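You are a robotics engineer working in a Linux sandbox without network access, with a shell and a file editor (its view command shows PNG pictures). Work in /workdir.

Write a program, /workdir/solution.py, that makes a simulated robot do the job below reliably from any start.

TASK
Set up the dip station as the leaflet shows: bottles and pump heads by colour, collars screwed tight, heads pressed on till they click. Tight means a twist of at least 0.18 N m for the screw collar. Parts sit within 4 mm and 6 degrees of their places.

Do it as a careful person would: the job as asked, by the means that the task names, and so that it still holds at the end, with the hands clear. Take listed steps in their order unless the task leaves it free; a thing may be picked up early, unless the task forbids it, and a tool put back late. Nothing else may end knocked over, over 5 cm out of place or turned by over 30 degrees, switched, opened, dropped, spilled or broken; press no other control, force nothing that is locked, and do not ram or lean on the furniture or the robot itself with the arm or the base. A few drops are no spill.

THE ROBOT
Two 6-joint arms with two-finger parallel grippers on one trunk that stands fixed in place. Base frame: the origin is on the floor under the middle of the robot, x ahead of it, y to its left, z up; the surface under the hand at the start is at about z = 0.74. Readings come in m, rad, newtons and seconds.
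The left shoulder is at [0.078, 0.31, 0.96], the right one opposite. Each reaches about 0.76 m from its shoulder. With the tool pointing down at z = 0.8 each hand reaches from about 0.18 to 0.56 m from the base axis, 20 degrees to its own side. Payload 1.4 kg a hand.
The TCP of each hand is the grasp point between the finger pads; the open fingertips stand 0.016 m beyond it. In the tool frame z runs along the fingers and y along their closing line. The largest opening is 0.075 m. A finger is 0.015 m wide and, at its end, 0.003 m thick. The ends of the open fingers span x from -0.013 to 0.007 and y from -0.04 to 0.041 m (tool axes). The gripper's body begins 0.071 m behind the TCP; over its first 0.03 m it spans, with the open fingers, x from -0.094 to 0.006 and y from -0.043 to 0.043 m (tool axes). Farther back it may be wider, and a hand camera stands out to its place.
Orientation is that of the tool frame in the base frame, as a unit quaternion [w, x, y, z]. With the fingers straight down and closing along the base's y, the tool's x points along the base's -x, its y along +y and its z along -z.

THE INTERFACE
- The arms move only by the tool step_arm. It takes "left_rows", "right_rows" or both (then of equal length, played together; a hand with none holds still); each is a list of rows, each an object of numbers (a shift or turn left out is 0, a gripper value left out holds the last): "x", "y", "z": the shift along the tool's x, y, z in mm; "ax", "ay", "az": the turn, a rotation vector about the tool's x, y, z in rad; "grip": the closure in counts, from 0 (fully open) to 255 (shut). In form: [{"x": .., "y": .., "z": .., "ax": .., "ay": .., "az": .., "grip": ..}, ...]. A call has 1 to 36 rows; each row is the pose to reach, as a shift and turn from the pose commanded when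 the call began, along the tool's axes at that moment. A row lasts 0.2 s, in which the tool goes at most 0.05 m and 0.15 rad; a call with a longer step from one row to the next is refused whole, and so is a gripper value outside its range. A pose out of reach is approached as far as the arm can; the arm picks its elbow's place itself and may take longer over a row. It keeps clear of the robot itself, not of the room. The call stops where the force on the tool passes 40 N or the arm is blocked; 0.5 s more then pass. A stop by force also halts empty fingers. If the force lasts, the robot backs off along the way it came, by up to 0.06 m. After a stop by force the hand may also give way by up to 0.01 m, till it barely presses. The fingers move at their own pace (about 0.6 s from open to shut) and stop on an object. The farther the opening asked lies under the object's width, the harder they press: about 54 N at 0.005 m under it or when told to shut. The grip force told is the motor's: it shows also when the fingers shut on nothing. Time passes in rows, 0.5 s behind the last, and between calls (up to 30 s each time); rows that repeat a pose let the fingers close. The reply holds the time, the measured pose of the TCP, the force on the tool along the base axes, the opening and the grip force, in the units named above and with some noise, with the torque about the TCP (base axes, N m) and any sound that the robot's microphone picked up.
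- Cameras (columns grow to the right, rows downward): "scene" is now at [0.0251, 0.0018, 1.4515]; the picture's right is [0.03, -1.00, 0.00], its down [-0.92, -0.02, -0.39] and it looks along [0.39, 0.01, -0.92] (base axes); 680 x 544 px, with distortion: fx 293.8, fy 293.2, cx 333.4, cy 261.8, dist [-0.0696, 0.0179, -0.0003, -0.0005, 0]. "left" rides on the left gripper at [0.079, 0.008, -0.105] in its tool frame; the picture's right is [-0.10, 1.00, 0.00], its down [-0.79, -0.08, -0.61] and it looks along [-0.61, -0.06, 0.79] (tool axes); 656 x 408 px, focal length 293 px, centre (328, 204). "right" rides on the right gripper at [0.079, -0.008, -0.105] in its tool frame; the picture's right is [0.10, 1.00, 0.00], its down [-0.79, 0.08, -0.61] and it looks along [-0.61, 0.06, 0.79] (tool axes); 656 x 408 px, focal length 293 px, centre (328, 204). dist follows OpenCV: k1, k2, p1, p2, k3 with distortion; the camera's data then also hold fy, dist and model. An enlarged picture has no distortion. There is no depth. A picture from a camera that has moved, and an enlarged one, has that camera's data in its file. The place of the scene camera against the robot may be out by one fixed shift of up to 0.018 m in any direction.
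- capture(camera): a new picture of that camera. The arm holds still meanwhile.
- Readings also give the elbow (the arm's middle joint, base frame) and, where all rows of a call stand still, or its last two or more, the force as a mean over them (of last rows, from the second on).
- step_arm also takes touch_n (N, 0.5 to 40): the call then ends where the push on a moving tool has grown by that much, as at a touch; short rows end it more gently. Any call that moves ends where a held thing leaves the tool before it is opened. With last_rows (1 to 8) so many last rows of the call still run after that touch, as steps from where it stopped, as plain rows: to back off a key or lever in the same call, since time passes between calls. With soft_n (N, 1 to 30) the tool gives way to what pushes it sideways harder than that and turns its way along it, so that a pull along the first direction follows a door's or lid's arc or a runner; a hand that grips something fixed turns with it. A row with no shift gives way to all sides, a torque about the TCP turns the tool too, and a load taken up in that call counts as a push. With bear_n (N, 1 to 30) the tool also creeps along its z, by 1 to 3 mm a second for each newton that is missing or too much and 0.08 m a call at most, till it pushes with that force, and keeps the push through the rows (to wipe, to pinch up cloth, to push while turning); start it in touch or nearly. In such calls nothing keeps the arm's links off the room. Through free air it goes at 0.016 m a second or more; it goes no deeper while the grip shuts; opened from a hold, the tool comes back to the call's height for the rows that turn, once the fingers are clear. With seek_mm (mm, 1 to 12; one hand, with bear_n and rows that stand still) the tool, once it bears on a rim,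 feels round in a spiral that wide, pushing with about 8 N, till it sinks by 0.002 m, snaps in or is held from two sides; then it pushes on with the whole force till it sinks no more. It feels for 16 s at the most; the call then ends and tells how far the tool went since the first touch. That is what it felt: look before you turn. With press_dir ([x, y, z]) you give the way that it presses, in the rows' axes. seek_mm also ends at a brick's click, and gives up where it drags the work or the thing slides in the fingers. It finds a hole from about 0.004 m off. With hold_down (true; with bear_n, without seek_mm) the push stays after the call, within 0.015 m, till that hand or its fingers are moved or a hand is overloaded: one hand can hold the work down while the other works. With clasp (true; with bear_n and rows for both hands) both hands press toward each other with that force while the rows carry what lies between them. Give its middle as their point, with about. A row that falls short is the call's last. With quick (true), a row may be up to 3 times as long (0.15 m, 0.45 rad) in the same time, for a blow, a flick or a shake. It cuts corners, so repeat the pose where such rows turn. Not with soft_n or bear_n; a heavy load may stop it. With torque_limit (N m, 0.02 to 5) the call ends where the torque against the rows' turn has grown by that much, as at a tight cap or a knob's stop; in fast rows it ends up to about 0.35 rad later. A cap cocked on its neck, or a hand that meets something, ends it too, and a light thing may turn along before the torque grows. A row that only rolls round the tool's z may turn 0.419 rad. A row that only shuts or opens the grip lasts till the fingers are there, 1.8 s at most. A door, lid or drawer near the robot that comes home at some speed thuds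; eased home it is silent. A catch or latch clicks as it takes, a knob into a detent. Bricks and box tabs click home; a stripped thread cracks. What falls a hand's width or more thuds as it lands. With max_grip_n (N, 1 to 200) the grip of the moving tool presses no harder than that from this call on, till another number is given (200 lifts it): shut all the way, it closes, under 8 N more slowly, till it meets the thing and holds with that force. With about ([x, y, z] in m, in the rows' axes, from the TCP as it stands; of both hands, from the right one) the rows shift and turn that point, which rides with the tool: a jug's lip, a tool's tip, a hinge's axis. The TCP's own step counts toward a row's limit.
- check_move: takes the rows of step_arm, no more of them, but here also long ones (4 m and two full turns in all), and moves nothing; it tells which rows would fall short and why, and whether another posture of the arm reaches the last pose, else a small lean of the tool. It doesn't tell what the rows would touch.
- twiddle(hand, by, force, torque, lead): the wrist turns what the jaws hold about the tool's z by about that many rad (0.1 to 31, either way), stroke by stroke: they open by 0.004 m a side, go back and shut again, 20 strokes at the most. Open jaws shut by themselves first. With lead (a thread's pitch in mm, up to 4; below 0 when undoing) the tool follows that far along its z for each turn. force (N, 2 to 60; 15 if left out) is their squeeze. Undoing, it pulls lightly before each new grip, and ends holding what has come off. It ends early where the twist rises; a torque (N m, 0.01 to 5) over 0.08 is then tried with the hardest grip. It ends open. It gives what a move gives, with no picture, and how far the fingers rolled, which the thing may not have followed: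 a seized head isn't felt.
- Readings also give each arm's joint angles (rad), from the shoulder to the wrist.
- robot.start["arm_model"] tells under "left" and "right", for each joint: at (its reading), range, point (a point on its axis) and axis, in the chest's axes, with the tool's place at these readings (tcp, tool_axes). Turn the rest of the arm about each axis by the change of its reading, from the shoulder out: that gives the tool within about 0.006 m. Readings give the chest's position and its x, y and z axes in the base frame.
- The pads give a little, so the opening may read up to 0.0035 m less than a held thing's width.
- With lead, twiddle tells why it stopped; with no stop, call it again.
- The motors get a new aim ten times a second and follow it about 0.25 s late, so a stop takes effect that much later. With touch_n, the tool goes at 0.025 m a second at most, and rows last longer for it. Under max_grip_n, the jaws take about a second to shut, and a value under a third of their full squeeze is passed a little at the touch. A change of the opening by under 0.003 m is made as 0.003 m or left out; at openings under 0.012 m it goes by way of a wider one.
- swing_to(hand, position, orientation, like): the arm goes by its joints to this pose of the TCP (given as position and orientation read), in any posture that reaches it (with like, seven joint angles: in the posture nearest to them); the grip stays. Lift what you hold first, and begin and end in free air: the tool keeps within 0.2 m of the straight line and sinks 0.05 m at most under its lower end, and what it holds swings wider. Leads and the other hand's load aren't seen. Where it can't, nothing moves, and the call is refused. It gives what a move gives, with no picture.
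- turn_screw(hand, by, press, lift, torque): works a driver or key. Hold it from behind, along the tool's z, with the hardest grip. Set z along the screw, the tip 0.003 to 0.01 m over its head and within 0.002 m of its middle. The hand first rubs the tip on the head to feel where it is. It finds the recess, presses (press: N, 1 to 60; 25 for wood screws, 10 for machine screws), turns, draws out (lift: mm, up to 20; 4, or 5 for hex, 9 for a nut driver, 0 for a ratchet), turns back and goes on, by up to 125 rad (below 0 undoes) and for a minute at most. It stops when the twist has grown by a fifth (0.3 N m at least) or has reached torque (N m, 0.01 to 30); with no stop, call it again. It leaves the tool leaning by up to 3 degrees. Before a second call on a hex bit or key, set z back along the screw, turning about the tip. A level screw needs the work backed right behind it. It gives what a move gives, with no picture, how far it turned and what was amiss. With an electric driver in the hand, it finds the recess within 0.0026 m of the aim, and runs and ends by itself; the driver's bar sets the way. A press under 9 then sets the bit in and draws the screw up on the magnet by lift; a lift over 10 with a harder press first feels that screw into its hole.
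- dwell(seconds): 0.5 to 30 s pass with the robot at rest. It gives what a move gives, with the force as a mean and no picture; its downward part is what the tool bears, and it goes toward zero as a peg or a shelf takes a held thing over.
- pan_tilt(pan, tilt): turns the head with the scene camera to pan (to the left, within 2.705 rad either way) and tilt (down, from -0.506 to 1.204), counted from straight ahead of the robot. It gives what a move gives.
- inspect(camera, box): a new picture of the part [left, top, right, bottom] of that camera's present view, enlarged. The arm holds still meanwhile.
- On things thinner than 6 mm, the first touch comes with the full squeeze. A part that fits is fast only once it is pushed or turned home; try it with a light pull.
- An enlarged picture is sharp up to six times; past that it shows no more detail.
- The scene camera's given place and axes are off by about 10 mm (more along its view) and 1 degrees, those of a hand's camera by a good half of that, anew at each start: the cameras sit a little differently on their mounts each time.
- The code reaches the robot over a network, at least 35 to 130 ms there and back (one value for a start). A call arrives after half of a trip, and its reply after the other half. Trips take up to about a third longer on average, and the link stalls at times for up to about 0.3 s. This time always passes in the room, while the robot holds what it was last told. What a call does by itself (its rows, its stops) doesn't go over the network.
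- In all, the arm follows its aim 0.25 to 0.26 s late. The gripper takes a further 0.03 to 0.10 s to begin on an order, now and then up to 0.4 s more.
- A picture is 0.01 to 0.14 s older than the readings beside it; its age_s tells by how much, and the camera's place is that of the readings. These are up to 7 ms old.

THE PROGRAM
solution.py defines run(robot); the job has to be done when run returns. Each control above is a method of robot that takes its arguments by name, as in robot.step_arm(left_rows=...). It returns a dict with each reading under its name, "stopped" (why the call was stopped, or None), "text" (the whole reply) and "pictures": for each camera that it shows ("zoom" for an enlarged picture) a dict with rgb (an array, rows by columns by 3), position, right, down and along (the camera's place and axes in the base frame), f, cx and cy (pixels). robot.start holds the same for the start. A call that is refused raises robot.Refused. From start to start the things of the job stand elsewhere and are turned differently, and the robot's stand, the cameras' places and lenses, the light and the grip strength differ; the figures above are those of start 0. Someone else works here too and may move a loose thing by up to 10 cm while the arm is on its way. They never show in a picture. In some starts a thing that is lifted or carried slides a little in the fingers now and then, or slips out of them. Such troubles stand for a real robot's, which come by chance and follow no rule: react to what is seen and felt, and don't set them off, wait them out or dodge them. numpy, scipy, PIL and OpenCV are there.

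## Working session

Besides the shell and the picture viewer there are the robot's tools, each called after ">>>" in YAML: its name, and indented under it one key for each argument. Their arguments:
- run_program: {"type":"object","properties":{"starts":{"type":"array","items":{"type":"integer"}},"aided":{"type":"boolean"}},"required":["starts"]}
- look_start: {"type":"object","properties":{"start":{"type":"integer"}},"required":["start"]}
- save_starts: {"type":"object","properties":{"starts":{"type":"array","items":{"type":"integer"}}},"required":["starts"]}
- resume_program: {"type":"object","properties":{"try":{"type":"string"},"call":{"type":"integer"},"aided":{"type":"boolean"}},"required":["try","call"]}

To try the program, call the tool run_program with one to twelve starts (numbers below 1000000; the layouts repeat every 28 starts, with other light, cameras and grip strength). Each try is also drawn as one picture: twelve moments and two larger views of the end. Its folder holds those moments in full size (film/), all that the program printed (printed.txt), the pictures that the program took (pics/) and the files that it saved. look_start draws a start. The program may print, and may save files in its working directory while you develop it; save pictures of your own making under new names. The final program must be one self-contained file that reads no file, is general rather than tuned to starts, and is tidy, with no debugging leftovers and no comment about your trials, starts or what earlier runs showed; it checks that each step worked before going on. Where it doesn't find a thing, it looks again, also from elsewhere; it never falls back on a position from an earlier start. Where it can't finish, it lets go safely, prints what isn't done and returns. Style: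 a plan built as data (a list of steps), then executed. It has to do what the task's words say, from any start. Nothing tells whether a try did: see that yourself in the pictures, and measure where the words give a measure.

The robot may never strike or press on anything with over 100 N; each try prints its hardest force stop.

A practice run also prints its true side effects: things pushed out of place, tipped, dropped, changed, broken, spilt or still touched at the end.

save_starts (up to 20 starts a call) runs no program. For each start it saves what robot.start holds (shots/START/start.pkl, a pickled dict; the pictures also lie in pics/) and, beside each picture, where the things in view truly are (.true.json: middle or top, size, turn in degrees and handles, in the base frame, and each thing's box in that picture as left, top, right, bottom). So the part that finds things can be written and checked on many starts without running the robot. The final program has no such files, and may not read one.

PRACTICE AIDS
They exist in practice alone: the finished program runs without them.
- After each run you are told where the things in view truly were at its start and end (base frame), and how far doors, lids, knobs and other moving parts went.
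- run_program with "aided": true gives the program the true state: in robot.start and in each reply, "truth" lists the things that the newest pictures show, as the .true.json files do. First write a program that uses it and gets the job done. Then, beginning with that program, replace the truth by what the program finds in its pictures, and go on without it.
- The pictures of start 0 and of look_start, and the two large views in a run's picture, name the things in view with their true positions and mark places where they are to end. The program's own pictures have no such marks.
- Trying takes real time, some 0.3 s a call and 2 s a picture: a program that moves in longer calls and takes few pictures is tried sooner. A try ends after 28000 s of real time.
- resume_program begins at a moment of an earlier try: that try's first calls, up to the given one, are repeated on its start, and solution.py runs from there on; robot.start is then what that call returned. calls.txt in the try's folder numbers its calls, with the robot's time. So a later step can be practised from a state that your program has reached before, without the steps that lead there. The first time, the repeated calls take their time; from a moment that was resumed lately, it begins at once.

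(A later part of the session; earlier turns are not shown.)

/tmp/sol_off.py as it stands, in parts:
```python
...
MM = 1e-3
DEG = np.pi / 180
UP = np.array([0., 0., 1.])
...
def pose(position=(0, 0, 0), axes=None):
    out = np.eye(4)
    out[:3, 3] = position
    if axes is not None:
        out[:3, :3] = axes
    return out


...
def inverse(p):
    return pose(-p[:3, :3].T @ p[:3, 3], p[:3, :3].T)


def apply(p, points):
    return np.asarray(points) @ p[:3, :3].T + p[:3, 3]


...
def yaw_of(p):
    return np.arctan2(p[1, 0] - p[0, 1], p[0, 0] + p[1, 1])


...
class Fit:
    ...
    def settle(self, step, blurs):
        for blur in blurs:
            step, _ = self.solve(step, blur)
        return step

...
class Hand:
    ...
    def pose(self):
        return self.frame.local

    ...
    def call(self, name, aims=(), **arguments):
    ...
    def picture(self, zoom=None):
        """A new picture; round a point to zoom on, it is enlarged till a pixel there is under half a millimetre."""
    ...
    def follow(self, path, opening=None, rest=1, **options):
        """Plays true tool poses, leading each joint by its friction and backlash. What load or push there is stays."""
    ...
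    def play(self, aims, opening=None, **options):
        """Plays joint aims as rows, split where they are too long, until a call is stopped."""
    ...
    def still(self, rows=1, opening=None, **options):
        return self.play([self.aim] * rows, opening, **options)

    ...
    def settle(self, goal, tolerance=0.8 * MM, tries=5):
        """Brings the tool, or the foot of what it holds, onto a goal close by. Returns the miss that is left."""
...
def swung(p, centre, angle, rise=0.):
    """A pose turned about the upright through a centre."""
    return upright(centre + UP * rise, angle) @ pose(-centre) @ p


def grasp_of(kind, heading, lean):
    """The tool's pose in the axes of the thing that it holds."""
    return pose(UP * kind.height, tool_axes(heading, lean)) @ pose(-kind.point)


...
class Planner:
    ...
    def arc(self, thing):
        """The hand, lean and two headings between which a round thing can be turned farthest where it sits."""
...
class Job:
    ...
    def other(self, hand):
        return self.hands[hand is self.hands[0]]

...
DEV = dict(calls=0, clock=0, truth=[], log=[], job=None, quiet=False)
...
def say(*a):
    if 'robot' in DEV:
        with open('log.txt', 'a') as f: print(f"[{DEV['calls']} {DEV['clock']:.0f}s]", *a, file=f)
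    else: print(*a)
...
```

```bash
cd /workdir; cat tools/hooks.py tools/build.py tools/offline.py tools/dry.py tools/ed.py; cat /tmp/exp.py
```

```text
# ================================================================ development hooks
import pickle, time, sys, traceback, os
np.set_printoptions(precision=1, suppress=True, linewidth=200)
U = np.r_[[MM] * 3, [DEG] * 3]
DEV = dict(calls=0, clock=0, truth=[], log=[], job=None, quiet=False)
_G = globals()
class _P(pickle.Pickler):
    def persistent_id(s, o):
        if o is DEV.get('robot'): return 'robot'
        if isinstance(o, type) and _G.get(o.__name__) is o and o.__module__ == Job.__module__: return o.__name__
class _U(pickle.Unpickler):
    def persistent_load(s, n): return DEV.get('robot') if n == 'robot' else _G[n]
def say(*a):
    if 'robot' in DEV:
        with open('log.txt', 'a') as f: print(f"[{DEV['calls']} {DEV['clock']:.0f}s]", *a, file=f)
    else: print(*a)
def checkpoint(job, step):
    with open(f"ck_{DEV['calls']:04d}.pkl", 'wb') as f: _P(f).dump((job, step))
_call = Hand.call
def _logged(self, name, aims=(), **a):
    DEV['calls'] += 1
    r = _call(self, name, aims, **a)
    DEV['clock'] = r.get('clock', DEV['clock']); DEV['reply'] = r
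    if r.get('truth'): DEV['truth'] = r['truth']
    extra = [l for l in r['text'].split('\n') if not l.startswith(('left', 'right', 'chest', 'clock', 'head', 'truth')) and name != 'capture']
    extra = [e[:200] for e in extra if e != r['stopped'] and 'stopped' not in e and 'times; it has' not in e]
    if r.get('stopped') or extra: say('   robot:', self.side, (r['stopped'] or '').replace('the force on the tool changed by as much as was asked', 'TOUCH').split('; the commanded pose now')[0][:230], extra or '')
    DEV['log'].append(dict(call=DEV['calls'], name=name, side=self.side, args={k: v for k, v in a.items() if 'rows' not in k}, pose=self.pose, angles=self.angles, aim=self.aim,
                           force=self.force, torque=self.torque, opening=self.opening, clock=DEV['clock']))
    return r
Hand.call = _logged
_play = Hand.play
def _play2(self, *a, **k):
    r = _play(self, *a, **k); DEV['log'][-1]['aim'] = self.aim; return r
Hand.play = _play2
def draw(pic, frames, wanted=None, s=2, g=.8):
    im = cv2.resize((255 * (pic.raw / 255.) ** g).astype(np.uint8), None, fx=s, fy=s, interpolation=cv2.INTER_CUBIC)
    e = outline(pic, frames, wanted or frames, spacing=5)
    if e:
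        o, w = edge_candidates(pic, e, 3); ok = np.max((w > .15) * (np.abs(o) < 1.3), 1)
        for p, k in zip(e['pixels'], ok):
            cv2.circle(im, tuple(((p + .5) * s * 16 - 8).astype(int)), 16, (0, 255, 255) if k else (255, 0, 255), -1, cv2.LINE_AA, 4)
    return np.ascontiguousarray(im[::-1, ::-1, ::-1])
def snap(pic, tag=''):
    sc = DEV['job'].scene
    cv2.imwrite(f"ov_{DEV['calls']:04d}_{pic.frame.parent.name[0]}{tag}.jpg", draw(pic, [sc.table] + sc.known(), sc.known()))
def rel(thing):
    sc = DEV['job'].scene
    return difference(inverse(sc.station.world) @ thing.world, np.eye(4)) / U
def truth_of(thing):
    key = thing.name.split()[-1]; sc = DEV['job'].scene; best = None
    mid = apply(inverse(sc.station.world) @ thing.world, (thing.skin.min(0) + thing.skin.max(0)) / 2) + [.608, 0, .74]
    for t in DEV['truth']:
        if t['name'].split()[-1] == key and (thing.colour or '') in t['name']:
            d = mid - t['centre']
            if best is None or norm(d) < norm(best[0]): best = d, t
    if not best: return ''
    return f"err {best[0] / MM} yaw {wrap(rel(thing)[5] - best[1]['yaw'] - 90, thing.kind.period):.1f} tilt {best[1].get('tilt')}"
_find = Scene.find
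def _find2(self, picture, thing, *a, **k):
    t = time.process_time(); r = _find(self, picture, thing, *a, **k)
    if r: say('  found', thing.name, '%.2f %d w%.2f m%.2f g%.2f s%.2f' % DEV['accepted'][2:8], rel(thing), truth_of(thing), f'{time.process_time() - t:.1f}s')
    return r
Scene.find = _find2
_fit = Scene.sight
def _fit2(self, *a):
    f = _fit(self, *a); DEV['fit'] = f; DEV.setdefault('fits', []).append(f); return f
Scene.sight = _fit2
_look = Scene.look
def _look2(self, hand, focus=None, zoom=None):
    before = hand.pose; DEV['fits'] = []; t = time.process_time()
    r = _look(self, hand, focus, zoom)
    for f in DEV['fits'][:1]: say('  look', hand.side, 'zoom' if zoom is not None else '', '%.2f %d' % f[2:4], difference(hand.pose, before) / U, [m.name for m in f.missing] or '', f'{time.process_time() - t:.1f}s')
    if not focus: snap(r[0])
    return r
Scene.look = _look2
_accept = Scene.accept
def _accept2(self, s): DEV['accepted'] = s; _accept(self, s)
Scene.accept = _accept2
_confirm = Scene.confirm
def _confirm2(self, pictures, thing, *a, **k):
    before = thing.world; DEV['fits'] = []; r = _confirm(self, pictures, thing, *a, **k); A, B, *C = DEV['fits']; B = ([c for c in C if c is DEV['accepted']] + [B])[0]
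    say('  confirm', thing.name, r, '%.2f %d w%.2f m%.2f' % A[2:6], 'WIDE %.2f %d w%.2f m%.2f' % B[2:6] if DEV['accepted'] is B else '', 'moved', difference(thing.world, before) / U, truth_of(thing))
    for p in pictures: snap(p)
    return r
Scene.confirm = _confirm2
def run(robot):
    DEV['robot'] = robot; DEV['reply'] = robot.start; DEV['truth'] = robot.start.get('truth', [])
    if RESUME:
        job, first = _U(open(RESUME, 'rb')).load(); DEV['calls'] = int(RESUME[-8:-4])
        for h in job.hands:
            h.read(robot.start)
            if not hasattr(h, 'lens'):
                import json; d = json.load(open(os.path.dirname(RESUME) + f'/../015_start3/pics/000_{h.side}.json')); h.lens = np.array([656, 408]), d['f'], np.array([d['cx'], d['cy']])
        for c, t in job.scene.heads.items(): t.solids = head_solids(c); t.skin = skin(t.solids, 9 * MM)
        say('TRUTH', [(t['name'][:12], np.round(t['centre'], 3).tolist(), t['yaw']) for t in DEV['truth'] if t['centre'][2] > .85])
    else: job, first = Job(robot), 0
    DEV['job'] = job
    try:
        if 'experiment' in _G and RESUME: experiment(job)
        else:
            for k, (name, action, arguments) in enumerate(job.plan()):
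                if k < first: continue
                say('STEP', k, name); checkpoint(job, k)
                if k >= LAST: break
                for attempt in range(4):
                    try: action(*arguments); break
                    except Trouble as e:
                        say('TROUBLE', e)
                        if 'where it was' not in str(e): raise
            else: checkpoint(job, k + 1)
            if 'experiment' in _G: experiment(job)
    except Exception as e: say(traceback.format_exc()); print('EXC', repr(e)); checkpoint(job, -1)
    say('END')
    pickle.dump(DEV['log'], open('log.pkl', 'wb'))
import sys,glob,argparse
p=argparse.ArgumentParser();p.add_argument('--final',action='store_true');p.add_argument('--resume');p.add_argument('--last',type=int,default=999);p.add_argument('--exp');p.add_argument('--out',default='/workdir/solution.py')
a=p.parse_args()
s=''.join(open(f).read() for f in sorted(glob.glob('/workdir/src/*.py')))
if not a.final:
    s+=open('/workdir/tools/hooks.py').read()+f'\nRESUME={("/workdir/"+a.resume) if a.resume else None!r}\nLAST={a.last}\n'
    if a.exp:s+=open(a.exp).read()
compile(s,'solution.py','exec');open(a.out,'w').write(s);print(len(s.split('\n')),'lines')
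import subprocess,sys
subprocess.run(['python','/workdir/tools/build.py','--out','/tmp/sol_off.py'],stdout=subprocess.DEVNULL)
exec(compile(open('/tmp/sol_off.py').read(),'/tmp/sol_off.py','exec'))
import json,glob
def load(path):
    job,step=_U(open(path,'rb')).load();DEV['job']=job;return job
def pics_of(run):
    """call number -> (side, data)"""
    log=pickle.load(open(run+'/log.pkl','rb'));log=[l for l in log if l['name'] in('capture','inspect')]
    files=[f for f in sorted(glob.glob(run+'/pics/*.json'),key=lambda f:int(f.split('/')[-1].split('_')[0])) if '/000_' not in f and 'true' not in f]
    files=files[-len(log):]
    return {l['call']:(l,f) for l,f in zip(log,files)}
def picture_of(job,entry):
    l,f=entry;d=json.load(open(f));d['rgb']=cv2.imread(f[:-4]+'png')[...,::-1]
    hand=job.hands[l['side']=='right']
    hand.locate(camera_pose(d)@inverse(hand.told_mount));hand.opening=l['opening']
    for finger,side in zip(hand.fingers,(1,-1)):finger.local=pose([0,side*hand.opening/2,0])
    return hand,Picture(d,hand.camera,[hand.frame]+[Frame('finger',f.solids,f.local,hand.frame) for f in hand.fingers],hand.tint)
"""kinematic dry run: ideal robot, no vision"""
exec(open('/workdir/tools/offline.py').read())
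class Fake:
    def __init__(s,job):s.job=job;s.t=0;s.calls=0;s.turn={};s.verbose=False
def _dry_play(self,aims,opening=None,**o):
    F=DEV['fake'];F.t+=.2*len(aims)+.6;F.calls+=1;stopped=None;text=''
    P=self.linkage.reach(np.array([self.aim,*aims]))[0]
    if 'torque_limit' in o:
        F.turn[0]=F.turn.get(0,0)+1
        if F.turn[0]%8==0:stopped='the torque grew'
    self.torque=np.array([0,0,.5 if stopped or self.torque[2]>.4 and opening is None else 0])
    self.aim=aims[-1];self.readings=self.angles=np.clip(self.angles,self.aim-FRICTION-BACKLASH,self.aim+FRICTION+BACKLASH)
    self.frame.local=nudged(self.linkage.true_poses(self.angles[None],self.calibration)[0],self.slack)
    if opening is not None:
        if opening==0:
            t=min(F.job.scene.known(),key=lambda t:norm(apply(t.world,UP*t.kind.height)-self.pose[:3,3]));opening=t.kind.width
        self.opening=opening
        for finger,side in zip(self.fingers,(1,-1)):finger.local=pose([0,side*opening/2,0])
    return dict(stopped=stopped,text='click')
def dry(job):
    DEV['fake']=Fake(job);DEV['job']=job
    Hand.play=_dry_play;Scene.look=lambda s,*a,**k:[None];Scene.confirm=lambda s,*a,**k:True
    Hand.press=lambda s,*a:dict(stopped=None,text='click')
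    globals()['checkpoint']=lambda *a:None
    globals()['say']=lambda *a:print(*a) if a[0].startswith(('HOP','ARC','TROUBLE')) else None
    return DEV['fake']
def sub(f,a,b,n=1):
    f='/workdir/'+f;s=open(f).read();assert s.count(a)>=1,(f,a);open(f,'w').write(s.replace(a,b) if n==0 else s.replace(a,b,n))
def cut(f,a,b,new):
    """replace from a up to (not including) b"""
    f='/workdir/'+f;s=open(f).read();i=s.index(a);j=s.index(b,i+1) if b else len(s);open(f,'w').write(s[:i]+new+s[j:])

def experiment(job):
    sc=job.scene;pocket=0
    pump, bottle, collar = sc.pumps[pocket], sc.bottles[job.order[pocket]], sc.collars[pocket]
    hand, lean, first, last = job.planner.arc(collar);other=job.other(hand)
    last, width = max(last, first - 100 * DEG), collar.kind.width
    def T(tag):
        other.picture();say(tag,'yaw %.1f'%(yaw_of(hand.pose@np.diag([-1,1,-1,1]))/DEG),np.round(hand.torque,2).tolist(),hand.force,'%.1f'%(hand.opening/MM),[(t['name'][:6],t['yaw'],round(t['centre'][2]*1e3,1)) for t in DEV['truth'] if abs(t['centre'][1]-.085)<.02 and abs(t['centre'][0]-.608)<.02])
    job.park(other, collar.position)
    grasp = lambda heading: pose(collar.position) @ grasp_of(collar.kind, heading, lean)
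    job.travel(hand, backed_off(grasp(first)), width + 14 * MM)
    job.watch(hand, collar, pump, bottle)
    hand.move(grasp(first), 0.006, touch_n=8);T('start');say([t for t in DEV['truth'] if 'collar' in t['name']][0])
    for k in range(10):
        hand.settle(grasp(first), 1.8 * MM, 3);hand.still(2, 0.);start = hand.pose
        if k>5:T('gripped')
        reply = hand.follow([swung(start, collar.position, angle, angle * PITCH * MM / (2 * np.pi)) for angle in -np.arange(0.08, first - last, 0.08)], torque_limit=0.3)
        stroke = -yaw_of(hand.pose @ inverse(start));T('stroke')
        sc.place(collar, raised(collar.world,-stroke * PITCH * MM / (2 * np.pi)), collar.doubt(.5, .7, .5, 0))
        if reply['stopped']:break
        hand.still(2, width + 10 * MM)
        hand.follow([grasp(heading) for heading in np.linspace(first - stroke, first, int(stroke / 0.12) + 2)[1:]])
    checkpoint(job,-3)
    for r in range(3):
        for _ in range(7):
            hand.follow([swung(hand.pose, collar.position, -0.03)], rest=3);T('  twist')
            if hand.torque[2] > 0.4:break
        hand.still(2, width + 10 * MM);T('opened')
        hand.still(5);T('later')
        hand.aim=hand.readings
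        hand.settle(grasp(first-stroke+.3), 1.8 * MM, 3);T('moved');hand.still(2, 0.);T('gripped')
    hand.still(2, width + 10 * MM);T('opened')
    hand.move(backed_off(hand.pose), 0.01);T('off')
```

```bash
cd /workdir; ls runs/032_start4 | grep -v ov_; grep -v "look\|found\|confirm" runs/032_start4/log.txt | cut -c1-190 | tail -42; tail -3 runs/032_start4/calls.txt | cut -c1-200; grep -n "" runs/032_start4/calls.txt | sed -n '1,3p' | cut -c1-200
```

```text
calls.txt
ck_0345.pkl
film
film.png
log.pkl
log.txt
pics
printed.txt
solution.py
[310 450s] stroke yaw -60.3 [0.01, 0.0, 0.06] [-4.5  0.6  1.6] 36.5 [('red di', -91.0, 807.0), ('pump', -54.0, 834.0), ('screw ', 92.0, 869.0)]
[317 463s] stroke yaw -60.3 [0.05, 0.0, 0.07] [-3.6  0.1 -1. ] 37.1 [('red di', -91.0, 807.0), ('pump', -55.0, 834.0), ('screw ', -4.0, 869.0)]
[322 474s] stroke yaw -61.0 [0.09, 0.12, 0.12] [-3.8 -0.2  2.2] 35.7 [('red di', -90.0, 807.0), ('pump', -55.0, 834.0), ('screw ', -98.0, 868.0)]
[327 485s] stroke yaw -61.0 [-0.07, -0.1, 0.04] [-3.2 -0.1 -0.2] 36.6 [('red di', -91.0, 807.0), ('pump', -56.0, 834.0), ('screw ', 166.0, 867.0)]
[332 496s] stroke yaw -61.1 [0.02, -0.03, 0.03] [-3.6  0.3 -0.2] 37.0 [('red di', -91.0, 807.0), ('pump', -55.0, 834.0), ('screw ', 72.0, 866.0)]
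[336 502s] gripped yaw 34.8 [-0.03, -0.08, -0.03] [-1.3  1.   0.8] 35.7 [('red di', -90.0, 807.0), ('pump', -55.0, 834.0), ('screw ', 73.0, 866.0)]
[338 507s] stroke yaw -61.8 [0.1, 0.08, 0.03] [-3.3 -0.5  3.1] 35.5 [('red di', -90.0, 807.0), ('pump', -55.0, 834.0), ('screw ', -24.0, 865.0)]
[343 515s] gripped yaw 35.3 [0.01, -0.02, 0.0] [-0.5  0.5  0.1] 37.0 [('red di', -90.0, 807.0), ('pump', -57.0, 834.0), ('screw ', -24.0, 865.0)]
[344 518s]    robot: left stopped in row 16 (left hand): the torque grew by the amount asked; the commanded pose is now the measured one 
[345 518s] stroke yaw -28.3 [0.13, 0.08, -0.23] [1.3 0.1 2.5] 37.0 [('red di', -90.0, 807.0), ('pump', -57.0, 834.0), ('screw ', -88.0, 865.0)]
[347 520s]   twist yaw -28.4 [0.11, 0.03, -0.01] [-2.  -0.3  3.2] 37.0 [('red di', -90.0, 808.0), ('pump', -57.0, 834.0), ('screw ', -88.0, 865.0)]
[349 521s]   twist yaw -29.0 [0.17, 0.02, 0.27] [-2.9 -0.6  1.3] 37.0 [('red di', -90.0, 808.0), ('pump', -58.0, 835.0), ('screw ', -89.0, 866.0)]
[351 523s]   twist yaw -29.9 [0.19, -0.02, 0.43] [-4.5 -0.8  1.1] 37.0 [('red di', -90.0, 808.0), ('pump', -58.0, 835.0), ('screw ', -90.0, 866.0)]
[353 524s] opened yaw -31.3 [-0.03, 0.0, 0.0] [-3.   0.3 -0.1] 47.8 [('red di', -90.0, 807.0), ('pump', -54.0, 834.0), ('screw ', -78.0, 865.0)]
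[355 526s] later yaw -31.3 [-0.04, -0.04, 0.07] [-2.5  0.7  0.3] 47.8 [('red di', -90.0, 807.0), ('pump', -54.0, 834.0), ('screw ', -78.0, 865.0)]
[358 528s] moved yaw -11.3 [-0.06, -0.07, -0.04] [-2.9  2.1 -0.4] 47.8 [('red di', -90.0, 807.0), ('pump', -54.0, 834.0), ('screw ', -78.0, 865.0)]
[360 529s] gripped yaw -10.7 [0.0, -0.01, 0.02] [-1.6  0.9 -0.1] 36.3 [('red di', -90.0, 807.0), ('pump', -54.0, 834.0), ('screw ', -77.0, 865.0)]
[362 531s]   twist yaw -11.6 [0.07, 0.0, 0.07] [ 0.8 -1.6  1.1] 36.3 [('red di', -90.0, 807.0), ('pump', -54.0, 834.0), ('screw ', -78.0, 865.0)]
[364 532s]   twist yaw -13.3 [0.06, 0.02, 0.11] [ 1.  -1.8  1.4] 36.3 [('red di', -90.0, 807.0), ('pump', -54.0, 834.0), ('screw ', -80.0, 865.0)]
[366 534s]   twist yaw -14.7 [0.1, 0.03, 0.07] [ 0.9 -1.7  1.5] 36.3 [('red di', -90.0, 807.0), ('pump', -54.0, 834.0), ('screw ', -81.0, 865.0)]
[368 535s]   twist yaw -16.2 [0.05, 0.03, 0.1] [-0.1 -1.5  0.5] 36.2 [('red di', -91.0, 808.0), ('pump', -55.0, 834.0), ('screw ', -83.0, 865.0)]
[370 536s]   twist yaw -17.8 [0.1, -0.01, 0.21] [-0.1 -1.6  1.5] 36.2 [('red di', -91.0, 808.0), ('pump', -55.0, 835.0), ('screw ', -84.0, 866.0)]
[372 538s]   twist yaw -19.1 [0.14, 0.01, 0.3] [ 1.7 -2.7  0.9] 36.2 [('red di', -91.0, 808.0), ('pump', -55.0, 835.0), ('screw ', -86.0, 866.0)]
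[374 539s]   twist yaw -20.5 [0.19, 0.01, 0.48] [-1.2 -2.2 -0.5] 36.2 [('red di', -91.0, 808.0), ('pump', -55.0, 835.0), ('screw ', -87.0, 866.0)]
[376 540s] opened yaw -21.6 [0.04, 0.03, -0.02] [-0.9 -0.4 -0.6] 47.2 [('red di', -90.0, 807.0), ('pump', -48.0, 834.0), ('screw ', -76.0, 865.0)]
[378 542s] later yaw -21.8 [0.01, 0.08, 0.01] [-0.9  0.2 -0.4] 47.2 [('red di', -90.0, 807.0), ('pump', -48.0, 834.0), ('screw ', -76.0, 865.0)]
[381 544s] moved yaw -11.1 [-0.01, -0.05, -0.03] [-3.  1.  1.] 47.2 [('red di', -90.0, 807.0), ('pump', -48.0, 834.0), ('screw ', -76.0, 865.0)]
[383 546s] gripped yaw -10.1 [0.04, -0.09, 0.02] [-2.2  1.2  0.1] 36.6 [('red di', -91.0, 807.0), ('pump', -46.0, 834.0), ('screw ', -72.0, 865.0)]
[385 547s]   twist yaw -11.3 [0.01, -0.01, 0.05] [ 0.8 -1.5  0.6] 36.6 [('red di', -91.0, 807.0), ('pump', -46.0, 834.0), ('screw ', -74.0, 865.0)]
[387 549s]   twist yaw -12.9 [0.02, 0.0, 0.09] [ 0.6 -1.4 -0.3] 36.6 [('red di', -91.0, 808.0), ('pump', -46.0, 835.0), ('screw ', -75.0, 866.0)]
[389 550s]   twist yaw -14.4 [0.0, 0.03, 0.07] [ 1.5 -1.6  0.2] 36.6 [('red di', -91.0, 808.0), ('pump', -46.0, 835.0), ('screw ', -77.0, 866.0)]
[391 552s]   twist yaw -16.5 [0.06, 0.08, 0.05] [ 0.5 -1.4  1.4] 36.6 [('red di', -91.0, 808.0), ('pump', -46.0, 835.0), ('screw ', -79.0, 866.0)]
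[393 553s]   twist yaw -18.1 [0.07, -0.03, 0.18] [-1.1 -0.7 -0.9] 36.6 [('red di', -91.0, 808.0), ('pump', -46.0, 835.0), ('screw ', -80.0, 866.0)]
[395 555s]   twist yaw -19.9 [0.02, 0.02, 0.15] [ 0.3 -1.7 -0.7] 36.6 [('red di', -91.0, 808.0), ('pump', -46.0, 835.0), ('screw ', -82.0, 866.0)]
[397 556s]   twist yaw -21.3 [0.09, -0.06, 0.28] [ 0.9 -2.5 -0.8] 36.6 [('red di', -91.0, 808.0), ('pump', -46.0, 835.0), ('screw ', -84.0, 866.0)]
[399 557s] opened yaw -22.2 [0.01, 0.03, 0.03] [ 0.3 -0.7 -0.7] 47.7 [('red di', -89.0, 807.0), ('pump', -36.0, 834.0), ('screw ', -69.0, 865.0)]
[401 559s] later yaw -22.2 [0.02, 0.01, 0.01] [ 0.5 -0.2 -0.7] 47.7 [('red di', -89.0, 807.0), ('pump', -36.0, 834.0), ('screw ', -69.0, 865.0)]
[404 561s] moved yaw -11.1 [0.0, 0.01, -0.03] [-0.7  1.4 -0.1] 47.7 [('red di', -89.0, 807.0), ('pump', -36.0, 834.0), ('screw ', -69.0, 865.0)]
[406 562s] gripped yaw -10.9 [0.08, -0.01, -0.04] [-0.8  0.2  0.8] 37.0 [('red di', -90.0, 807.0), ('pump', -36.0, 834.0), ('screw ', -70.0, 865.0)]
[408 563s] opened yaw -10.9 [0.0, -0.03, -0.05] [-1.2  0.7  0.4] 48.0 [('red di', -90.0, 807.0), ('pump', -36.0, 834.0), ('screw ', -70.0, 865.0)]
[410 565s] off yaw -10.0 [0.0, -0.04, -0.03] [ 2.  -0.3  0. ] 48.0 [('red di', -90.0, 807.0), ('pump', -36.0, 834.0), ('screw ', -70.0, 865.0)]
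[410 565s] END
408 563.4 s capture
409 565.2 s step_arm
410 565.2 s capture
1:1 1.8 s step_arm
2:2 1.8 s capture
3:3 3.2 s step_arm
```

```bash
cd /workdir; grep -m1 "centre" runs/032_start4/log.txt | cut -c1-600; sed -n '343,347p' runs/032_start4/calls.txt; cat runs/032_start4/printed.txt | head -20
cat > /tmp/exp.py <<'E'

def experiment(job):
    sc=job.scene;pocket=0
    pump, bottle, collar = sc.pumps[pocket], sc.bottles[job.order[pocket]], sc.collars[pocket]
    hand=job.hands[0];other=job.other(hand);width=collar.kind.width
    def T(tag):
        other.picture();say(tag,'yaw %.1f'%(yaw_of(hand.pose@np.diag([-1,1,-1,1]))/DEG),np.round(hand.torque,2).tolist(),hand.force,'%.1f'%(hand.opening/MM),[(t['yaw'],round(t['centre'][2]*1e3)) for t in DEV['truth'] if abs(t['centre'][1]-.085)<.02 and abs(t['centre'][0]-.608)<.02])
    def twist(a):
        hand.follow([swung(hand.pose, collar.position, a)], rest=3)
    for r in range(3):
        aims=[hand.aim]
        for _ in range(8):
            twist(-.03);aims.append(hand.aim);T('  twist')
            if hand.torque[2] > 0.4:break
        for _ in range(8):
            hand.play([hand.aim+(hand.readings-hand.aim)*.5]*3);T('  ease')
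            if hand.torque[2] < 0.0:break
            if _>=3: break
        hand.still(2, width + 10 * MM);T('opened')
        hand.still(2, 0.);T('gripped')
    for _ in range(8):
        twist(.02);T('  undo')
    hand.still(2, width + 10 * MM);T('opened')
E
python tools/build.py --resume runs/032_start4/ck_0345.pkl --exp /tmp/exp.py
```

```text
[299 431s] {'name': 'screw collar', 'centre': [0.608, 0.085, 0.871], 'size': [0.038, 0.036, 0.018], 'yaw': -78.0, 'tilt': 0, 'foot_top_z': [0.862, 0.88]}
343 514.7 s capture
344 518.5 s step_arm
345 518.5 s capture
346 519.9 s step_arm
347 519.9 s capture
1685 lines
```

>>> resume_program:
  try: "032_start4"
  call: 345
  aided: true

```text
start 4: the program ran to its end; ended at 580 s after 90 calls; force stops 0; side effects: none; picture: runs/033_start4/film.png
truly, at the start (base frame, m): drip pan middle [0.376, 0.125, 0.752], turned -66.0 degrees; red dip bottle middle [0.541, 0.3, 0.801], turned -94.0 degrees; pump middle [0.628, -0.24, 0.826], turned -90.0 degrees; yellow dip bottle middle [0.547, 0.222, 0.801], turned -87.0 degrees; pump middle [0.628, -0.3, 0.826], turned -90.0 degrees; green dip bottle middle [0.457, 0.387, 0.801], turned -104.0 degrees; pump middle [0.628, -0.36, 0.826], turned -90.0 degrees; screw collar middle [0.388, -0.084, 0.749], turned -88.0 degrees; red pump head middle [0.357, -0.262, 0.752], turned 178.0 degrees; screw collar middle [0.526, -0.174, 0.749], turned -91.0 degrees; yellow pump head middle [0.413, -0.395, 0.752], turned -175.0 degrees; screw collar middle [0.527, -0.358, 0.749], turned -92.0 degrees; green pump head middle [0.438, -0.21, 0.752], turned -180.0 degrees
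truly, at the end (base frame, m): drip pan middle [0.539, 0.0, 0.758], turned -90.0 degrees; red dip bottle middle [0.608, 0.085, 0.807], turned -90.0 degrees; pump middle [0.608, 0.084, 0.834], turned -54.0 degrees; yellow dip bottle middle [0.609, 0.0, 0.807], turned -90.0 degrees; pump middle [0.609, 0.001, 0.834], turned -59.0 degrees; green dip bottle middle [0.608, -0.085, 0.807], turned -90.0 degrees; pump middle [0.61, -0.085, 0.834], turned -61.0 degrees; screw collar middle [0.608, 0.085, 0.865], turned -90.0 degrees; red pump head middle [0.357, -0.262, 0.752], turned 178.0 degrees; screw collar middle [0.526, -0.174, 0.749], turned -91.0 degrees; yellow pump head middle [0.413, -0.395, 0.752], turned -175.0 degrees; screw collar middle [0.527, -0.358, 0.749], turned -92.0 degrees; leaflet middle [0.741, 0.261, 0.873], turned -83.0 degrees
```

```bash
cd /workdir; grep -v "look\|found\|confirm" runs/033_start4/log.txt | cut -c1-150
```

```text
[345 0s] TRUTH [('screw collar', [0.609, 0.086, 0.865], -88.0), ('leaflet', [0.741, 0.261, 0.873], -83.0)]
[347 520s]   twist yaw -28.4 [0.06, -0.06, 0.02] [-0.5 -0.4  1.2] 37.0 [(-90.0, 808), (-57.0, 835), (-88.0, 866)]
[349 521s]   twist yaw -28.7 [0.08, -0.04, 0.28] [-3.4 -0.8  0.5] 37.0 [(-90.0, 808), (-58.0, 835), (-89.0, 866)]
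[351 523s]   twist yaw -29.7 [0.18, 0.01, 0.5] [-3.5 -1.9  1.5] 37.0 [(-90.0, 808), (-58.0, 835), (-90.0, 866)]
[353 524s]   ease yaw -29.8 [0.14, 0.07, 0.25] [-0.1 -1.8  2.1] 37.0 [(-90.0, 808), (-58.0, 835), (-90.0, 866)]
[355 525s]   ease yaw -29.9 [0.09, -0.05, 0.26] [-2.7 -0.4  0.4] 37.0 [(-90.0, 808), (-58.0, 835), (-90.0, 866)]
[357 526s]   ease yaw -29.8 [0.02, -0.1, 0.25] [-2.2 -1.1 -0.1] 37.0 [(-90.0, 808), (-58.0, 835), (-90.0, 866)]
[359 528s]   ease yaw -29.8 [0.01, -0.02, 0.24] [-1.4 -1.3  0.5] 37.0 [(-90.0, 808), (-58.0, 835), (-90.0, 866)]
[361 529s] opened yaw -30.1 [-0.01, 0.02, 0.06] [ 0.3 -0.7  0. ] 47.8 [(-90.0, 807), (-59.0, 834), (-79.0, 865)]
[363 530s] gripped yaw -30.6 [0.05, -0.02, 0.06] [-0.7 -1.   0.5] 36.2 [(-90.0, 808), (-53.0, 835), (-72.0, 866)]
[365 532s]   twist yaw -33.3 [-0.01, -0.05, 0.08] [-2.3 -0.5  0. ] 36.2 [(-90.0, 808), (-53.0, 835), (-75.0, 866)]
[367 533s]   twist yaw -35.8 [-0.05, -0.04, 0.08] [-2.6 -0.3  0.1] 36.2 [(-90.0, 808), (-54.0, 835), (-77.0, 866)]
[369 534s]   twist yaw -38.0 [0.02, -0.04, 0.13] [-2.5 -0.4 -0. ] 36.2 [(-90.0, 808), (-54.0, 835), (-79.0, 866)]
[371 536s]   twist yaw -40.0 [0.04, -0.06, 0.19] [-3.2 -0.5  0.3] 36.2 [(-90.0, 808), (-54.0, 835), (-81.0, 866)]
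[373 537s]   twist yaw -41.7 [0.09, -0.02, 0.27] [-3.5 -0.7  0.2] 36.2 [(-90.0, 808), (-54.0, 835), (-83.0, 866)]
[375 539s]   twist yaw -43.2 [0.16, -0.11, 0.35] [-2.8 -1.6  0.1] 36.2 [(-90.0, 808), (-55.0, 835), (-84.0, 866)]
[377 540s]   twist yaw -44.6 [0.09, -0.05, 0.36] [-2.2 -2.3 -0.1] 36.2 [(-90.0, 808), (-55.0, 835), (-85.0, 866)]
[379 542s]   twist yaw -46.0 [0.08, -0.06, 0.44] [-2.2 -2.4 -0.1] 36.2 [(-90.0, 808), (-55.0, 835), (-87.0, 866)]
[381 543s]   ease yaw -46.1 [0.02, 0.0, 0.29] [-1.1 -1.6 -0.2] 36.2 [(-90.0, 808), (-55.0, 835), (-87.0, 866)]
[383 544s]   ease yaw -46.2 [-0.04, -0.1, 0.22] [-2.2 -1.2 -0.1] 36.2 [(-90.0, 808), (-55.0, 835), (-87.0, 866)]
[385 545s]   ease yaw -46.3 [-0.08, -0.1, 0.22] [-2.5 -0.7 -0.1] 36.2 [(-90.0, 808), (-55.0, 835), (-87.0, 866)]
[387 547s]   ease yaw -46.3 [-0.05, -0.06, 0.19] [-2.7 -1.1 -0. ] 36.2 [(-90.0, 808), (-55.0, 835), (-87.0, 866)]
[389 548s] opened yaw -47.2 [-0.01, -0.02, 0.04] [-2.1  0.  -0.6] 48.2 [(-90.0, 807), (-53.0, 834), (-82.0, 865)]
[391 550s] gripped yaw -47.5 [0.02, -0.05, -0.01] [-1.  -0.   0.3] 35.5 [(-90.0, 808), (-54.0, 835), (-82.0, 866)]
[393 551s]   twist yaw -49.7 [0.04, -0.06, 0.12] [-2.9 -0.1  1.4] 35.5 [(-90.0, 808), (-54.0, 835), (-85.0, 866)]
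[395 552s]   twist yaw -51.7 [-0.01, -0.1, 0.18] [-3.   0.1  1.3] 35.5 [(-90.0, 808), (-54.0, 835), (-87.0, 866)]
[397 554s]   twist yaw -53.5 [0.0, -0.02, 0.23] [-2.9  0.1  2.3] 35.5 [(-90.0, 808), (-54.0, 835), (-88.0, 866)]
[399 555s]   twist yaw -55.3 [0.0, -0.12, 0.19] [-3.6  0.3  1.4] 35.5 [(-90.0, 808), (-54.0, 835), (-90.0, 866)]
[401 557s]   twist yaw -57.2 [-0.07, -0.24, 0.35] [-4.5 -0.5  0.7] 35.5 [(-90.0, 808), (-54.0, 835), (-92.0, 866)]
[403 558s]   twist yaw -58.8 [0.0, -0.25, 0.36] [-4.5 -0.2  1.4] 35.5 [(-90.0, 808), (-55.0, 835), (-94.0, 866)]
[405 560s]   twist yaw -60.6 [0.05, -0.39, 0.46] [-5.3 -0.5  1.6] 35.5 [(-90.0, 808), (-55.0, 835), (-96.0, 866)]
[407 561s]   ease yaw -60.9 [0.14, -0.15, 0.28] [-3.3 -0.3  2.6] 35.5 [(-90.0, 808), (-55.0, 835), (-96.0, 866)]
[409 562s]   ease yaw -60.9 [0.05, -0.18, 0.19] [-2.6  0.1  2.6] 35.5 [(-90.0, 808), (-55.0, 835), (-96.0, 866)]
[411 563s]   ease yaw -61.0 [-0.04, -0.34, 0.3] [-4.6 -0.3 -0.1] 35.5 [(-90.0, 808), (-55.0, 835), (-96.0, 866)]
[413 564s]   ease yaw -61.0 [-0.03, -0.3, 0.31] [-3.9  0.1  0.3] 35.5 [(-90.0, 808), (-55.0, 835), (-96.0, 866)]
[415 566s] opened yaw -61.3 [0.01, -0.04, 0.02] [-2.1  0.2  0.3] 47.5 [(-90.0, 807), (-55.0, 834), (-96.0, 865)]
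[417 567s] gripped yaw -61.4 [0.09, -0.02, 0.06] [-0.3  0.2  2.3] 35.4 [(-90.0, 807), (-55.0, 834), (-96.0, 865)]
[419 568s]   undo yaw -60.9 [0.08, 0.0, -0.04] [ 2.4 -0.8  2.4] 35.4 [(-90.0, 807), (-55.0, 834), (-96.0, 865)]
[421 570s]   undo yaw -60.6 [0.03, -0.05, -0.09] [ 2.3 -0.2  2.2] 35.4 [(-90.0, 807), (-54.0, 834), (-95.0, 865)]
[423 571s]   undo yaw -59.8 [0.08, -0.11, -0.19] [ 2.3 -0.1  2. ] 35.4 [(-89.0, 807), (-54.0, 834), (-95.0, 865)]
[425 573s]   undo yaw -59.2 [0.12, -0.16, -0.3] [1.5 0.3 2.8] 35.4 [(-89.0, 807), (-53.0, 834), (-94.0, 865)]
[427 574s]   undo yaw -58.2 [0.1, -0.19, -0.32] [1.3 0.4 2.7] 35.4 [(-89.0, 807), (-53.0, 834), (-93.0, 865)]
[429 576s]   undo yaw -57.1 [-0.01, -0.16, -0.28] [1.3 0.8 2.6] 35.4 [(-89.0, 807), (-53.0, 834), (-92.0, 865)]
[431 577s]   undo yaw -55.5 [0.0, -0.17, -0.22] [1.5 1.  2.8] 35.4 [(-89.0, 807), (-53.0, 834), (-90.0, 865)]
[433 578s]   undo yaw -53.7 [-0.01, -0.11, -0.2] [1.1 0.9 3. ] 35.4 [(-89.0, 807), (-53.0, 834), (-88.0, 865)]
[435 580s] opened yaw -52.1 [0.0, -0.02, -0.02] [0.5 0.3 0.3] 47.4 [(-90.0, 807), (-54.0, 834), (-90.0, 865)]
[435 580s] END
```

```bash
cd /workdir; cat > /tmp/exp.py <<'E'

def experiment(job):
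    sc=job.scene;pocket=0;rng=np.random.default_rng(1)
    pump, bottle, collar = sc.pumps[pocket], sc.bottles[job.order[pocket]], sc.collars[pocket]
    hand, lean, first, last = job.planner.arc(collar);other=job.other(hand);width=collar.kind.width
    grasp = lambda heading: pose(collar.position) @ grasp_of(collar.kind, heading, lean)
    def tr():
        other.picture();return [t['yaw'] for t in DEV['truth'] if abs(t['centre'][1]-.085)<.02 and abs(t['centre'][0]-.608)<.02][1:]
    hy=lambda:yaw_of(hand.pose@np.diag([-1,1,-1,1]))/DEG
    def twist(a,n=1):
        hand.follow([swung(hand.pose, collar.position, a*(i+1)/n) for i in range(n)], rest=3)
    for r in range(15):
        L=[]
        for _ in range(14):
            twist(-.045);L.append((round(hy()),round(hand.torque[2],2)))
            if hand.torque[2] > 0.45:break
        a=tr();o=hand.opening/MM;m='ABC'[r%3];M=[]
        if m=='A':
            for _ in range(5):
                twist(.006);M.append(round(hand.torque[2],2))
                if hand.torque[2]<.03:break
        if m=='B':
            for f in (20,10,4):
                hand.still(3,0.,max_grip_n=f);M.append((round(hand.torque[2],2),tr()[1]))
        b=tr()
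        hand.still(2, width + 10 * MM, max_grip_n=200);c=tr()
        h=rng.uniform(-25,15)*DEG
        hand.follow([grasp(x) for x in np.linspace(hy()*DEG,h,6)[1:]]);hand.settle(grasp(h),1.8*MM,3)
        hand.still(2, 0.);d=tr();Un=[]
        for _ in range(6):
            twist(.045 if _ else .03);Un.append(round(hand.torque[2],2))
        say(m,'open %.1f'%o,'tight',a,'eased',b,'opened',c,'regrip',d,'M',np.array(M).tolist(),'undo',np.array(Un).tolist(),tr(),'rise',np.array(L)[-7:,1].tolist())
    hand.still(2, width + 10 * MM)
E
python tools/build.py --resume runs/032_start4/ck_0345.pkl --exp /tmp/exp.py
```

```text
1695 lines
```

>>> resume_program:
  try: "032_start4"
  call: 345
  aided: true

```text
start 4: the program ran to its end; ended at 937 s after 396 calls; force stops 0; side effects: none; picture: runs/034_start4/film.png
truly, at the start (base frame, m): drip pan middle [0.376, 0.125, 0.752], turned -66.0 degrees; red dip bottle middle [0.541, 0.3, 0.801], turned -94.0 degrees; pump middle [0.628, -0.24, 0.826], turned -90.0 degrees; yellow dip bottle middle [0.547, 0.222, 0.801], turned -87.0 degrees; pump middle [0.628, -0.3, 0.826], turned -90.0 degrees; green dip bottle middle [0.457, 0.387, 0.801], turned -104.0 degrees; pump middle [0.628, -0.36, 0.826], turned -90.0 degrees; screw collar middle [0.388, -0.084, 0.749], turned -88.0 degrees; red pump head middle [0.357, -0.262, 0.752], turned 178.0 degrees; screw collar middle [0.526, -0.174, 0.749], turned -91.0 degrees; yellow pump head middle [0.413, -0.395, 0.752], turned -175.0 degrees; screw collar middle [0.527, -0.358, 0.749], turned -92.0 degrees; green pump head middle [0.438, -0.21, 0.752], turned -180.0 degrees
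truly, at the end (base frame, m): drip pan middle [0.539, 0.0, 0.758], turned -90.0 degrees; red dip bottle middle [0.608, 0.085, 0.807], turned -89.0 degrees; pump middle [0.608, 0.085, 0.834], turned -42.0 degrees; yellow dip bottle middle [0.609, 0.0, 0.807], turned -90.0 degrees; pump middle [0.609, 0.001, 0.834], turned -59.0 degrees; green dip bottle middle [0.608, -0.085, 0.807], turned -90.0 degrees; pump middle [0.61, -0.085, 0.834], turned -61.0 degrees; screw collar middle [0.608, 0.085, 0.865], turned -80.0 degrees; screw collar middle [0.526, -0.174, 0.749], turned -91.0 degrees; yellow pump head middle [0.413, -0.395, 0.752], turned -175.0 degrees; screw collar middle [0.527, -0.358, 0.749], turned -92.0 degrees; leaflet middle [0.741, 0.261, 0.873], turned -83.0 degrees
```

```bash
cd /workdir; grep -v "look\|found\|confirm" runs/034_start4/log.txt | cut -c1-290
```

```text
[345 0s] TRUTH [('screw collar', [0.609, 0.086, 0.865], -88.0), ('leaflet', [0.741, 0.261, 0.873], -83.0)]
[366 541s] A open 37.0 tight [-58.0, -92.0] eased [-58.0, -92.0] opened [-53.0, -68.0] regrip [-52.0, -68.0] M [0.19, 0.1, 0.04, 0.02] undo [-0.04, -0.05, -0.05, -0.05, -0.06, -0.07] [-51.0, -53.0] rise [0.09, 0.45, 0.54]
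[401 579s] B open 36.6 tight [-53.0, -89.0] eased [-54.0, -90.0] opened [-47.0, -84.0] regrip [-47.0, -84.0] M [[0.39, -89.0], [0.3, -90.0], [0.2, -90.0]] undo [-0.11, -0.25, -0.06, -0.04, -0.02, -0.05] [-45.0, -68.0] rise [0.02, 0.1, 0.08, 0.27, 0.36, 0.43, 0.53]
[425 604s] C open 36.6 tight [-47.0, -90.0] eased [-47.0, -90.0] opened [-41.0, -71.0] regrip [-41.0, -71.0] M [] undo [-0.07, -0.04, -0.07, -0.06, -0.1, -0.09] [-40.0, -55.0] rise [0.05, 0.09, 0.17, 0.27, 0.39, 0.45, 0.51]
[458 643s] A open 37.1 tight [-42.0, -92.0] eased [-42.0, -92.0] opened [-40.0, -87.0] regrip [-40.0, -87.0] M [0.2, 0.08, 0.06, 0.02] undo [-0.18, -0.27, -0.24, -0.2, -0.07, -0.1] [-39.0, -73.0] rise [0.09, 0.12, 0.16, 0.29, 0.34, 0.41, 0.41]
[488 673s] B open 36.3 tight [-41.0, -91.0] eased [-41.0, -91.0] opened [-41.0, -92.0] regrip [-41.0, -91.0] M [[0.49, -91.0], [0.36, -91.0], [0.17, -91.0]] undo [-0.04, -0.44, -0.42, -0.34, -0.15, -0.08] [-39.0, -75.0] rise [0.08, 0.08, 0.11, 0.19, 0.28, 0.41, 0.57]
[509 695s] C open 36.2 tight [-42.0, -88.0] eased [-42.0, -88.0] opened [-41.0, -87.0] regrip [-41.0, -87.0] M [] undo [-0.1, -0.35, -0.25, -0.16, -0.08, -0.06] [-39.0, -71.0] rise [0.05, 0.06, 0.19, 0.21, 0.4, 0.32, 0.49]
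[535 724s] A open 35.8 tight [-42.0, -89.0] eased [-42.0, -89.0] opened [-42.0, -89.0] regrip [-42.0, -89.0] M [0.17, 0.11, 0.02] undo [-0.07, -0.27, -0.32, -0.23, -0.12, -0.03] [-40.0, -74.0] rise [0.09, 0.15, 0.24, 0.35, 0.3, 0.4, 0.57]
[563 751s] B open 36.8 tight [-42.0, -89.0] eased [-42.0, -90.0] opened [-42.0, -89.0] regrip [-41.0, -89.0] M [[0.36, -89.0], [0.27, -90.0], [0.15, -90.0]] undo [-0.15, -0.43, -0.34, -0.23, -0.09, -0.06] [-40.0, -73.0] rise [0.03, 0.05, 0.11, 0.24, 0.32, 0.34, 0.53]
[588 778s] C open 35.8 tight [-42.0, -90.0] eased [-42.0, -90.0] opened [-42.0, -90.0] regrip [-42.0, -90.0] M [] undo [-0.09, -0.3, -0.18, -0.12, -0.09, -0.03] [-40.0, -74.0] rise [0.17, 0.29, 0.37, 0.41, 0.3, 0.34, 0.6]
[616 809s] A open 37.1 tight [-43.0, -97.0] eased [-43.0, -97.0] opened [-43.0, -97.0] regrip [-43.0, -97.0] M [0.23, 0.14, 0.02] undo [-0.11, -0.45, -0.43, -0.41, -0.25, -0.12] [-41.0, -83.0] rise [0.07, 0.12, 0.14, 0.2, 0.3, 0.43, 0.47]
[642 834s] B open 35.5 tight [-43.0, -95.0] eased [-44.0, -95.0] opened [-43.0, -95.0] regrip [-43.0, -94.0] M [[0.33, -95.0], [0.16, -95.0], [0.06, -95.0]] undo [-0.03, -0.36, -0.37, -0.26, -0.19, -0.13] [-41.0, -81.0] rise [0.07, 0.11, 0.15, 0.23, 0.3, 0.58]
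[663 856s] C open 36.5 tight [-43.0, -93.0] eased [-43.0, -93.0] opened [-43.0, -93.0] regrip [-42.0, -92.0] M [] undo [-0.12, -0.36, -0.27, -0.17, -0.07, -0.07] [-41.0, -76.0] rise [0.02, 0.17, 0.19, 0.33, 0.41, 0.51]
[692 888s] A open 37.1 tight [-44.0, -96.0] eased [-44.0, -96.0] opened [-44.0, -96.0] regrip [-43.0, -95.0] M [0.22, 0.05, 0.06, 0.03, -0.04] undo [-0.07, -0.44, -0.4, -0.32, -0.23, -0.09] [-41.0, -80.0] rise [0.06, 0.09, 0.12, 0.24, 0.31, 0.4, 0.51]
[719 913s] B open 36.8 tight [-43.0, -92.0] eased [-43.0, -92.0] opened [-43.0, -92.0] regrip [-43.0, -92.0] M [[0.28, -92.0], [0.22, -92.0], [0.13, -92.0]] undo [-0.09, -0.3, -0.2, -0.23, -0.16, -0.07] [-41.0, -77.0] rise [0.0, 0.12, 0.18, 0.26, 0.41, 0.5]
[740 935s] C open 36.5 tight [-43.0, -93.0] eased [-43.0, -93.0] opened [-44.0, -93.0] regrip [-44.0, -94.0] M [] undo [-0.06, -0.36, -0.28, -0.2, -0.13, -0.07] [-41.0, -79.0] rise [0.06, 0.11, 0.15, 0.19, 0.36, 0.43, 0.5]
[741 936s] END
```

```bash
cd /workdir; cat > /tmp/exp.py <<'E'

def experiment(job):
    sc=job.scene;pocket=0;rng=np.random.default_rng(2)
    pump, bottle, collar = sc.pumps[pocket], sc.bottles[job.order[pocket]], sc.collars[pocket]
    hand, lean, first, last = job.planner.arc(collar);other=job.other(hand);width=collar.kind.width
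    grasp = lambda heading: pose(collar.position) @ grasp_of(collar.kind, heading, lean)
    def zoom(h,tag):
        (size, focal, centre), point = h.lens, apply(inverse(h.camera.world), collar.position+UP*.012)
        half=size/2/(6 if h is other else 3);middle=point[:2] / point[2] * focal + centre
        d=h.call('inspect', camera=h.side, box=[int(v) for v in (*middle - half, *middle + half)])['pictures']['zoom']
        cv2.imwrite(f'z_{tag}_{"o" if h is other else "h"}.png',np.asarray(d['rgb'])[::-1,::-1,::-1])
    def tr(tag):
        zoom(hand,tag);zoom(other,tag);return [(t['yaw'],t['tilt'],np.round(np.array(t['centre'])*1e3).astype(int).tolist()) for t in DEV['truth'] if abs(t['centre'][1]-.085)<.02 and abs(t['centre'][0]-.608)<.02]
    hy=lambda:yaw_of(hand.pose@np.diag([-1,1,-1,1]))/DEG
    def twist(a,n=1):
        hand.follow([swung(hand.pose, collar.position, a*(i+1)/n) for i in range(n)], rest=3)
    for r in range(5):
        L=[]
        for _ in range(14):
            twist(-.045);L.append((round(hy()),round(hand.torque[2],2)))
            if hand.torque[2] > 0.45:break
        a=tr(f'{r}a');o=hand.opening/MM
        hand.still(2, width + 10 * MM);c=tr(f'{r}b')
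        h=rng.uniform(-25,15)*DEG
        hand.follow([grasp(x) for x in np.linspace(hy()*DEG,h,6)[1:]]);hand.settle(grasp(h),1.8*MM,3)
        hand.still(2, 0.)
        say('open %.1f'%o,'rise',np.array(L)[-7:,1].tolist(),'\n   tight',a,'\n  opened',c)
    L=[]
    for _ in range(22):
        twist(-.045);L.append((round(hy()),float(round(hand.torque[2],2))))
        if 'crack' in DEV['reply']['text']:break
    say(L,tr('end'))
    hand.still(2, width + 10 * MM);say(tr('end2'))
E
python tools/build.py --resume runs/032_start4/ck_0345.pkl --exp /tmp/exp.py
```

```text
1695 lines
```

>>> resume_program:
  try: "032_start4"
  call: 345
  aided: true

```text
start 4: the program ran to its end; ended at 593 s after 77 calls; force stops 0; side effects: dip bottle spicy is still touched; picture: runs/035_start4/film.png
truly, at the start (base frame, m): drip pan middle [0.376, 0.125, 0.752], turned -66.0 degrees; red dip bottle middle [0.541, 0.3, 0.801], turned -94.0 degrees; pump middle [0.628, -0.24, 0.826], turned -90.0 degrees; yellow dip bottle middle [0.547, 0.222, 0.801], turned -87.0 degrees; pump middle [0.628, -0.3, 0.826], turned -90.0 degrees; green dip bottle middle [0.457, 0.387, 0.801], turned -104.0 degrees; pump middle [0.628, -0.36, 0.826], turned -90.0 degrees; screw collar middle [0.388, -0.084, 0.749], turned -88.0 degrees; red pump head middle [0.357, -0.262, 0.752], turned 178.0 degrees; screw collar middle [0.526, -0.174, 0.749], turned -91.0 degrees; yellow pump head middle [0.413, -0.395, 0.752], turned -175.0 degrees; screw collar middle [0.527, -0.358, 0.749], turned -92.0 degrees; green pump head middle [0.438, -0.21, 0.752], turned -180.0 degrees
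truly, at the end (base frame, m): drip pan middle [0.539, 0.0, 0.758], turned -90.0 degrees; red dip bottle middle [0.608, 0.085, 0.807], turned -91.0 degrees; pump middle [0.609, 0.085, 0.834], turned -34.0 degrees; yellow dip bottle middle [0.609, 0.0, 0.807], turned -90.0 degrees; pump middle [0.609, 0.001, 0.834], turned -59.0 degrees; green dip bottle middle [0.608, -0.085, 0.807], turned -90.0 degrees; pump middle [0.61, -0.085, 0.834], turned -61.0 degrees; screw collar middle [0.608, 0.085, 0.865], turned -103.0 degrees; red pump head middle [0.357, -0.262, 0.752], turned 178.0 degrees; screw collar middle [0.526, -0.174, 0.749], turned -91.0 degrees; yellow pump head middle [0.413, -0.395, 0.752], turned -175.0 degrees; screw collar middle [0.527, -0.358, 0.749], turned -92.0 degrees; green pump head middle [0.438, -0.21, 0.752], turned -180.0 degrees; leaflet middle [0.741, 0.261, 0.873], turned -83.0 degrees
```

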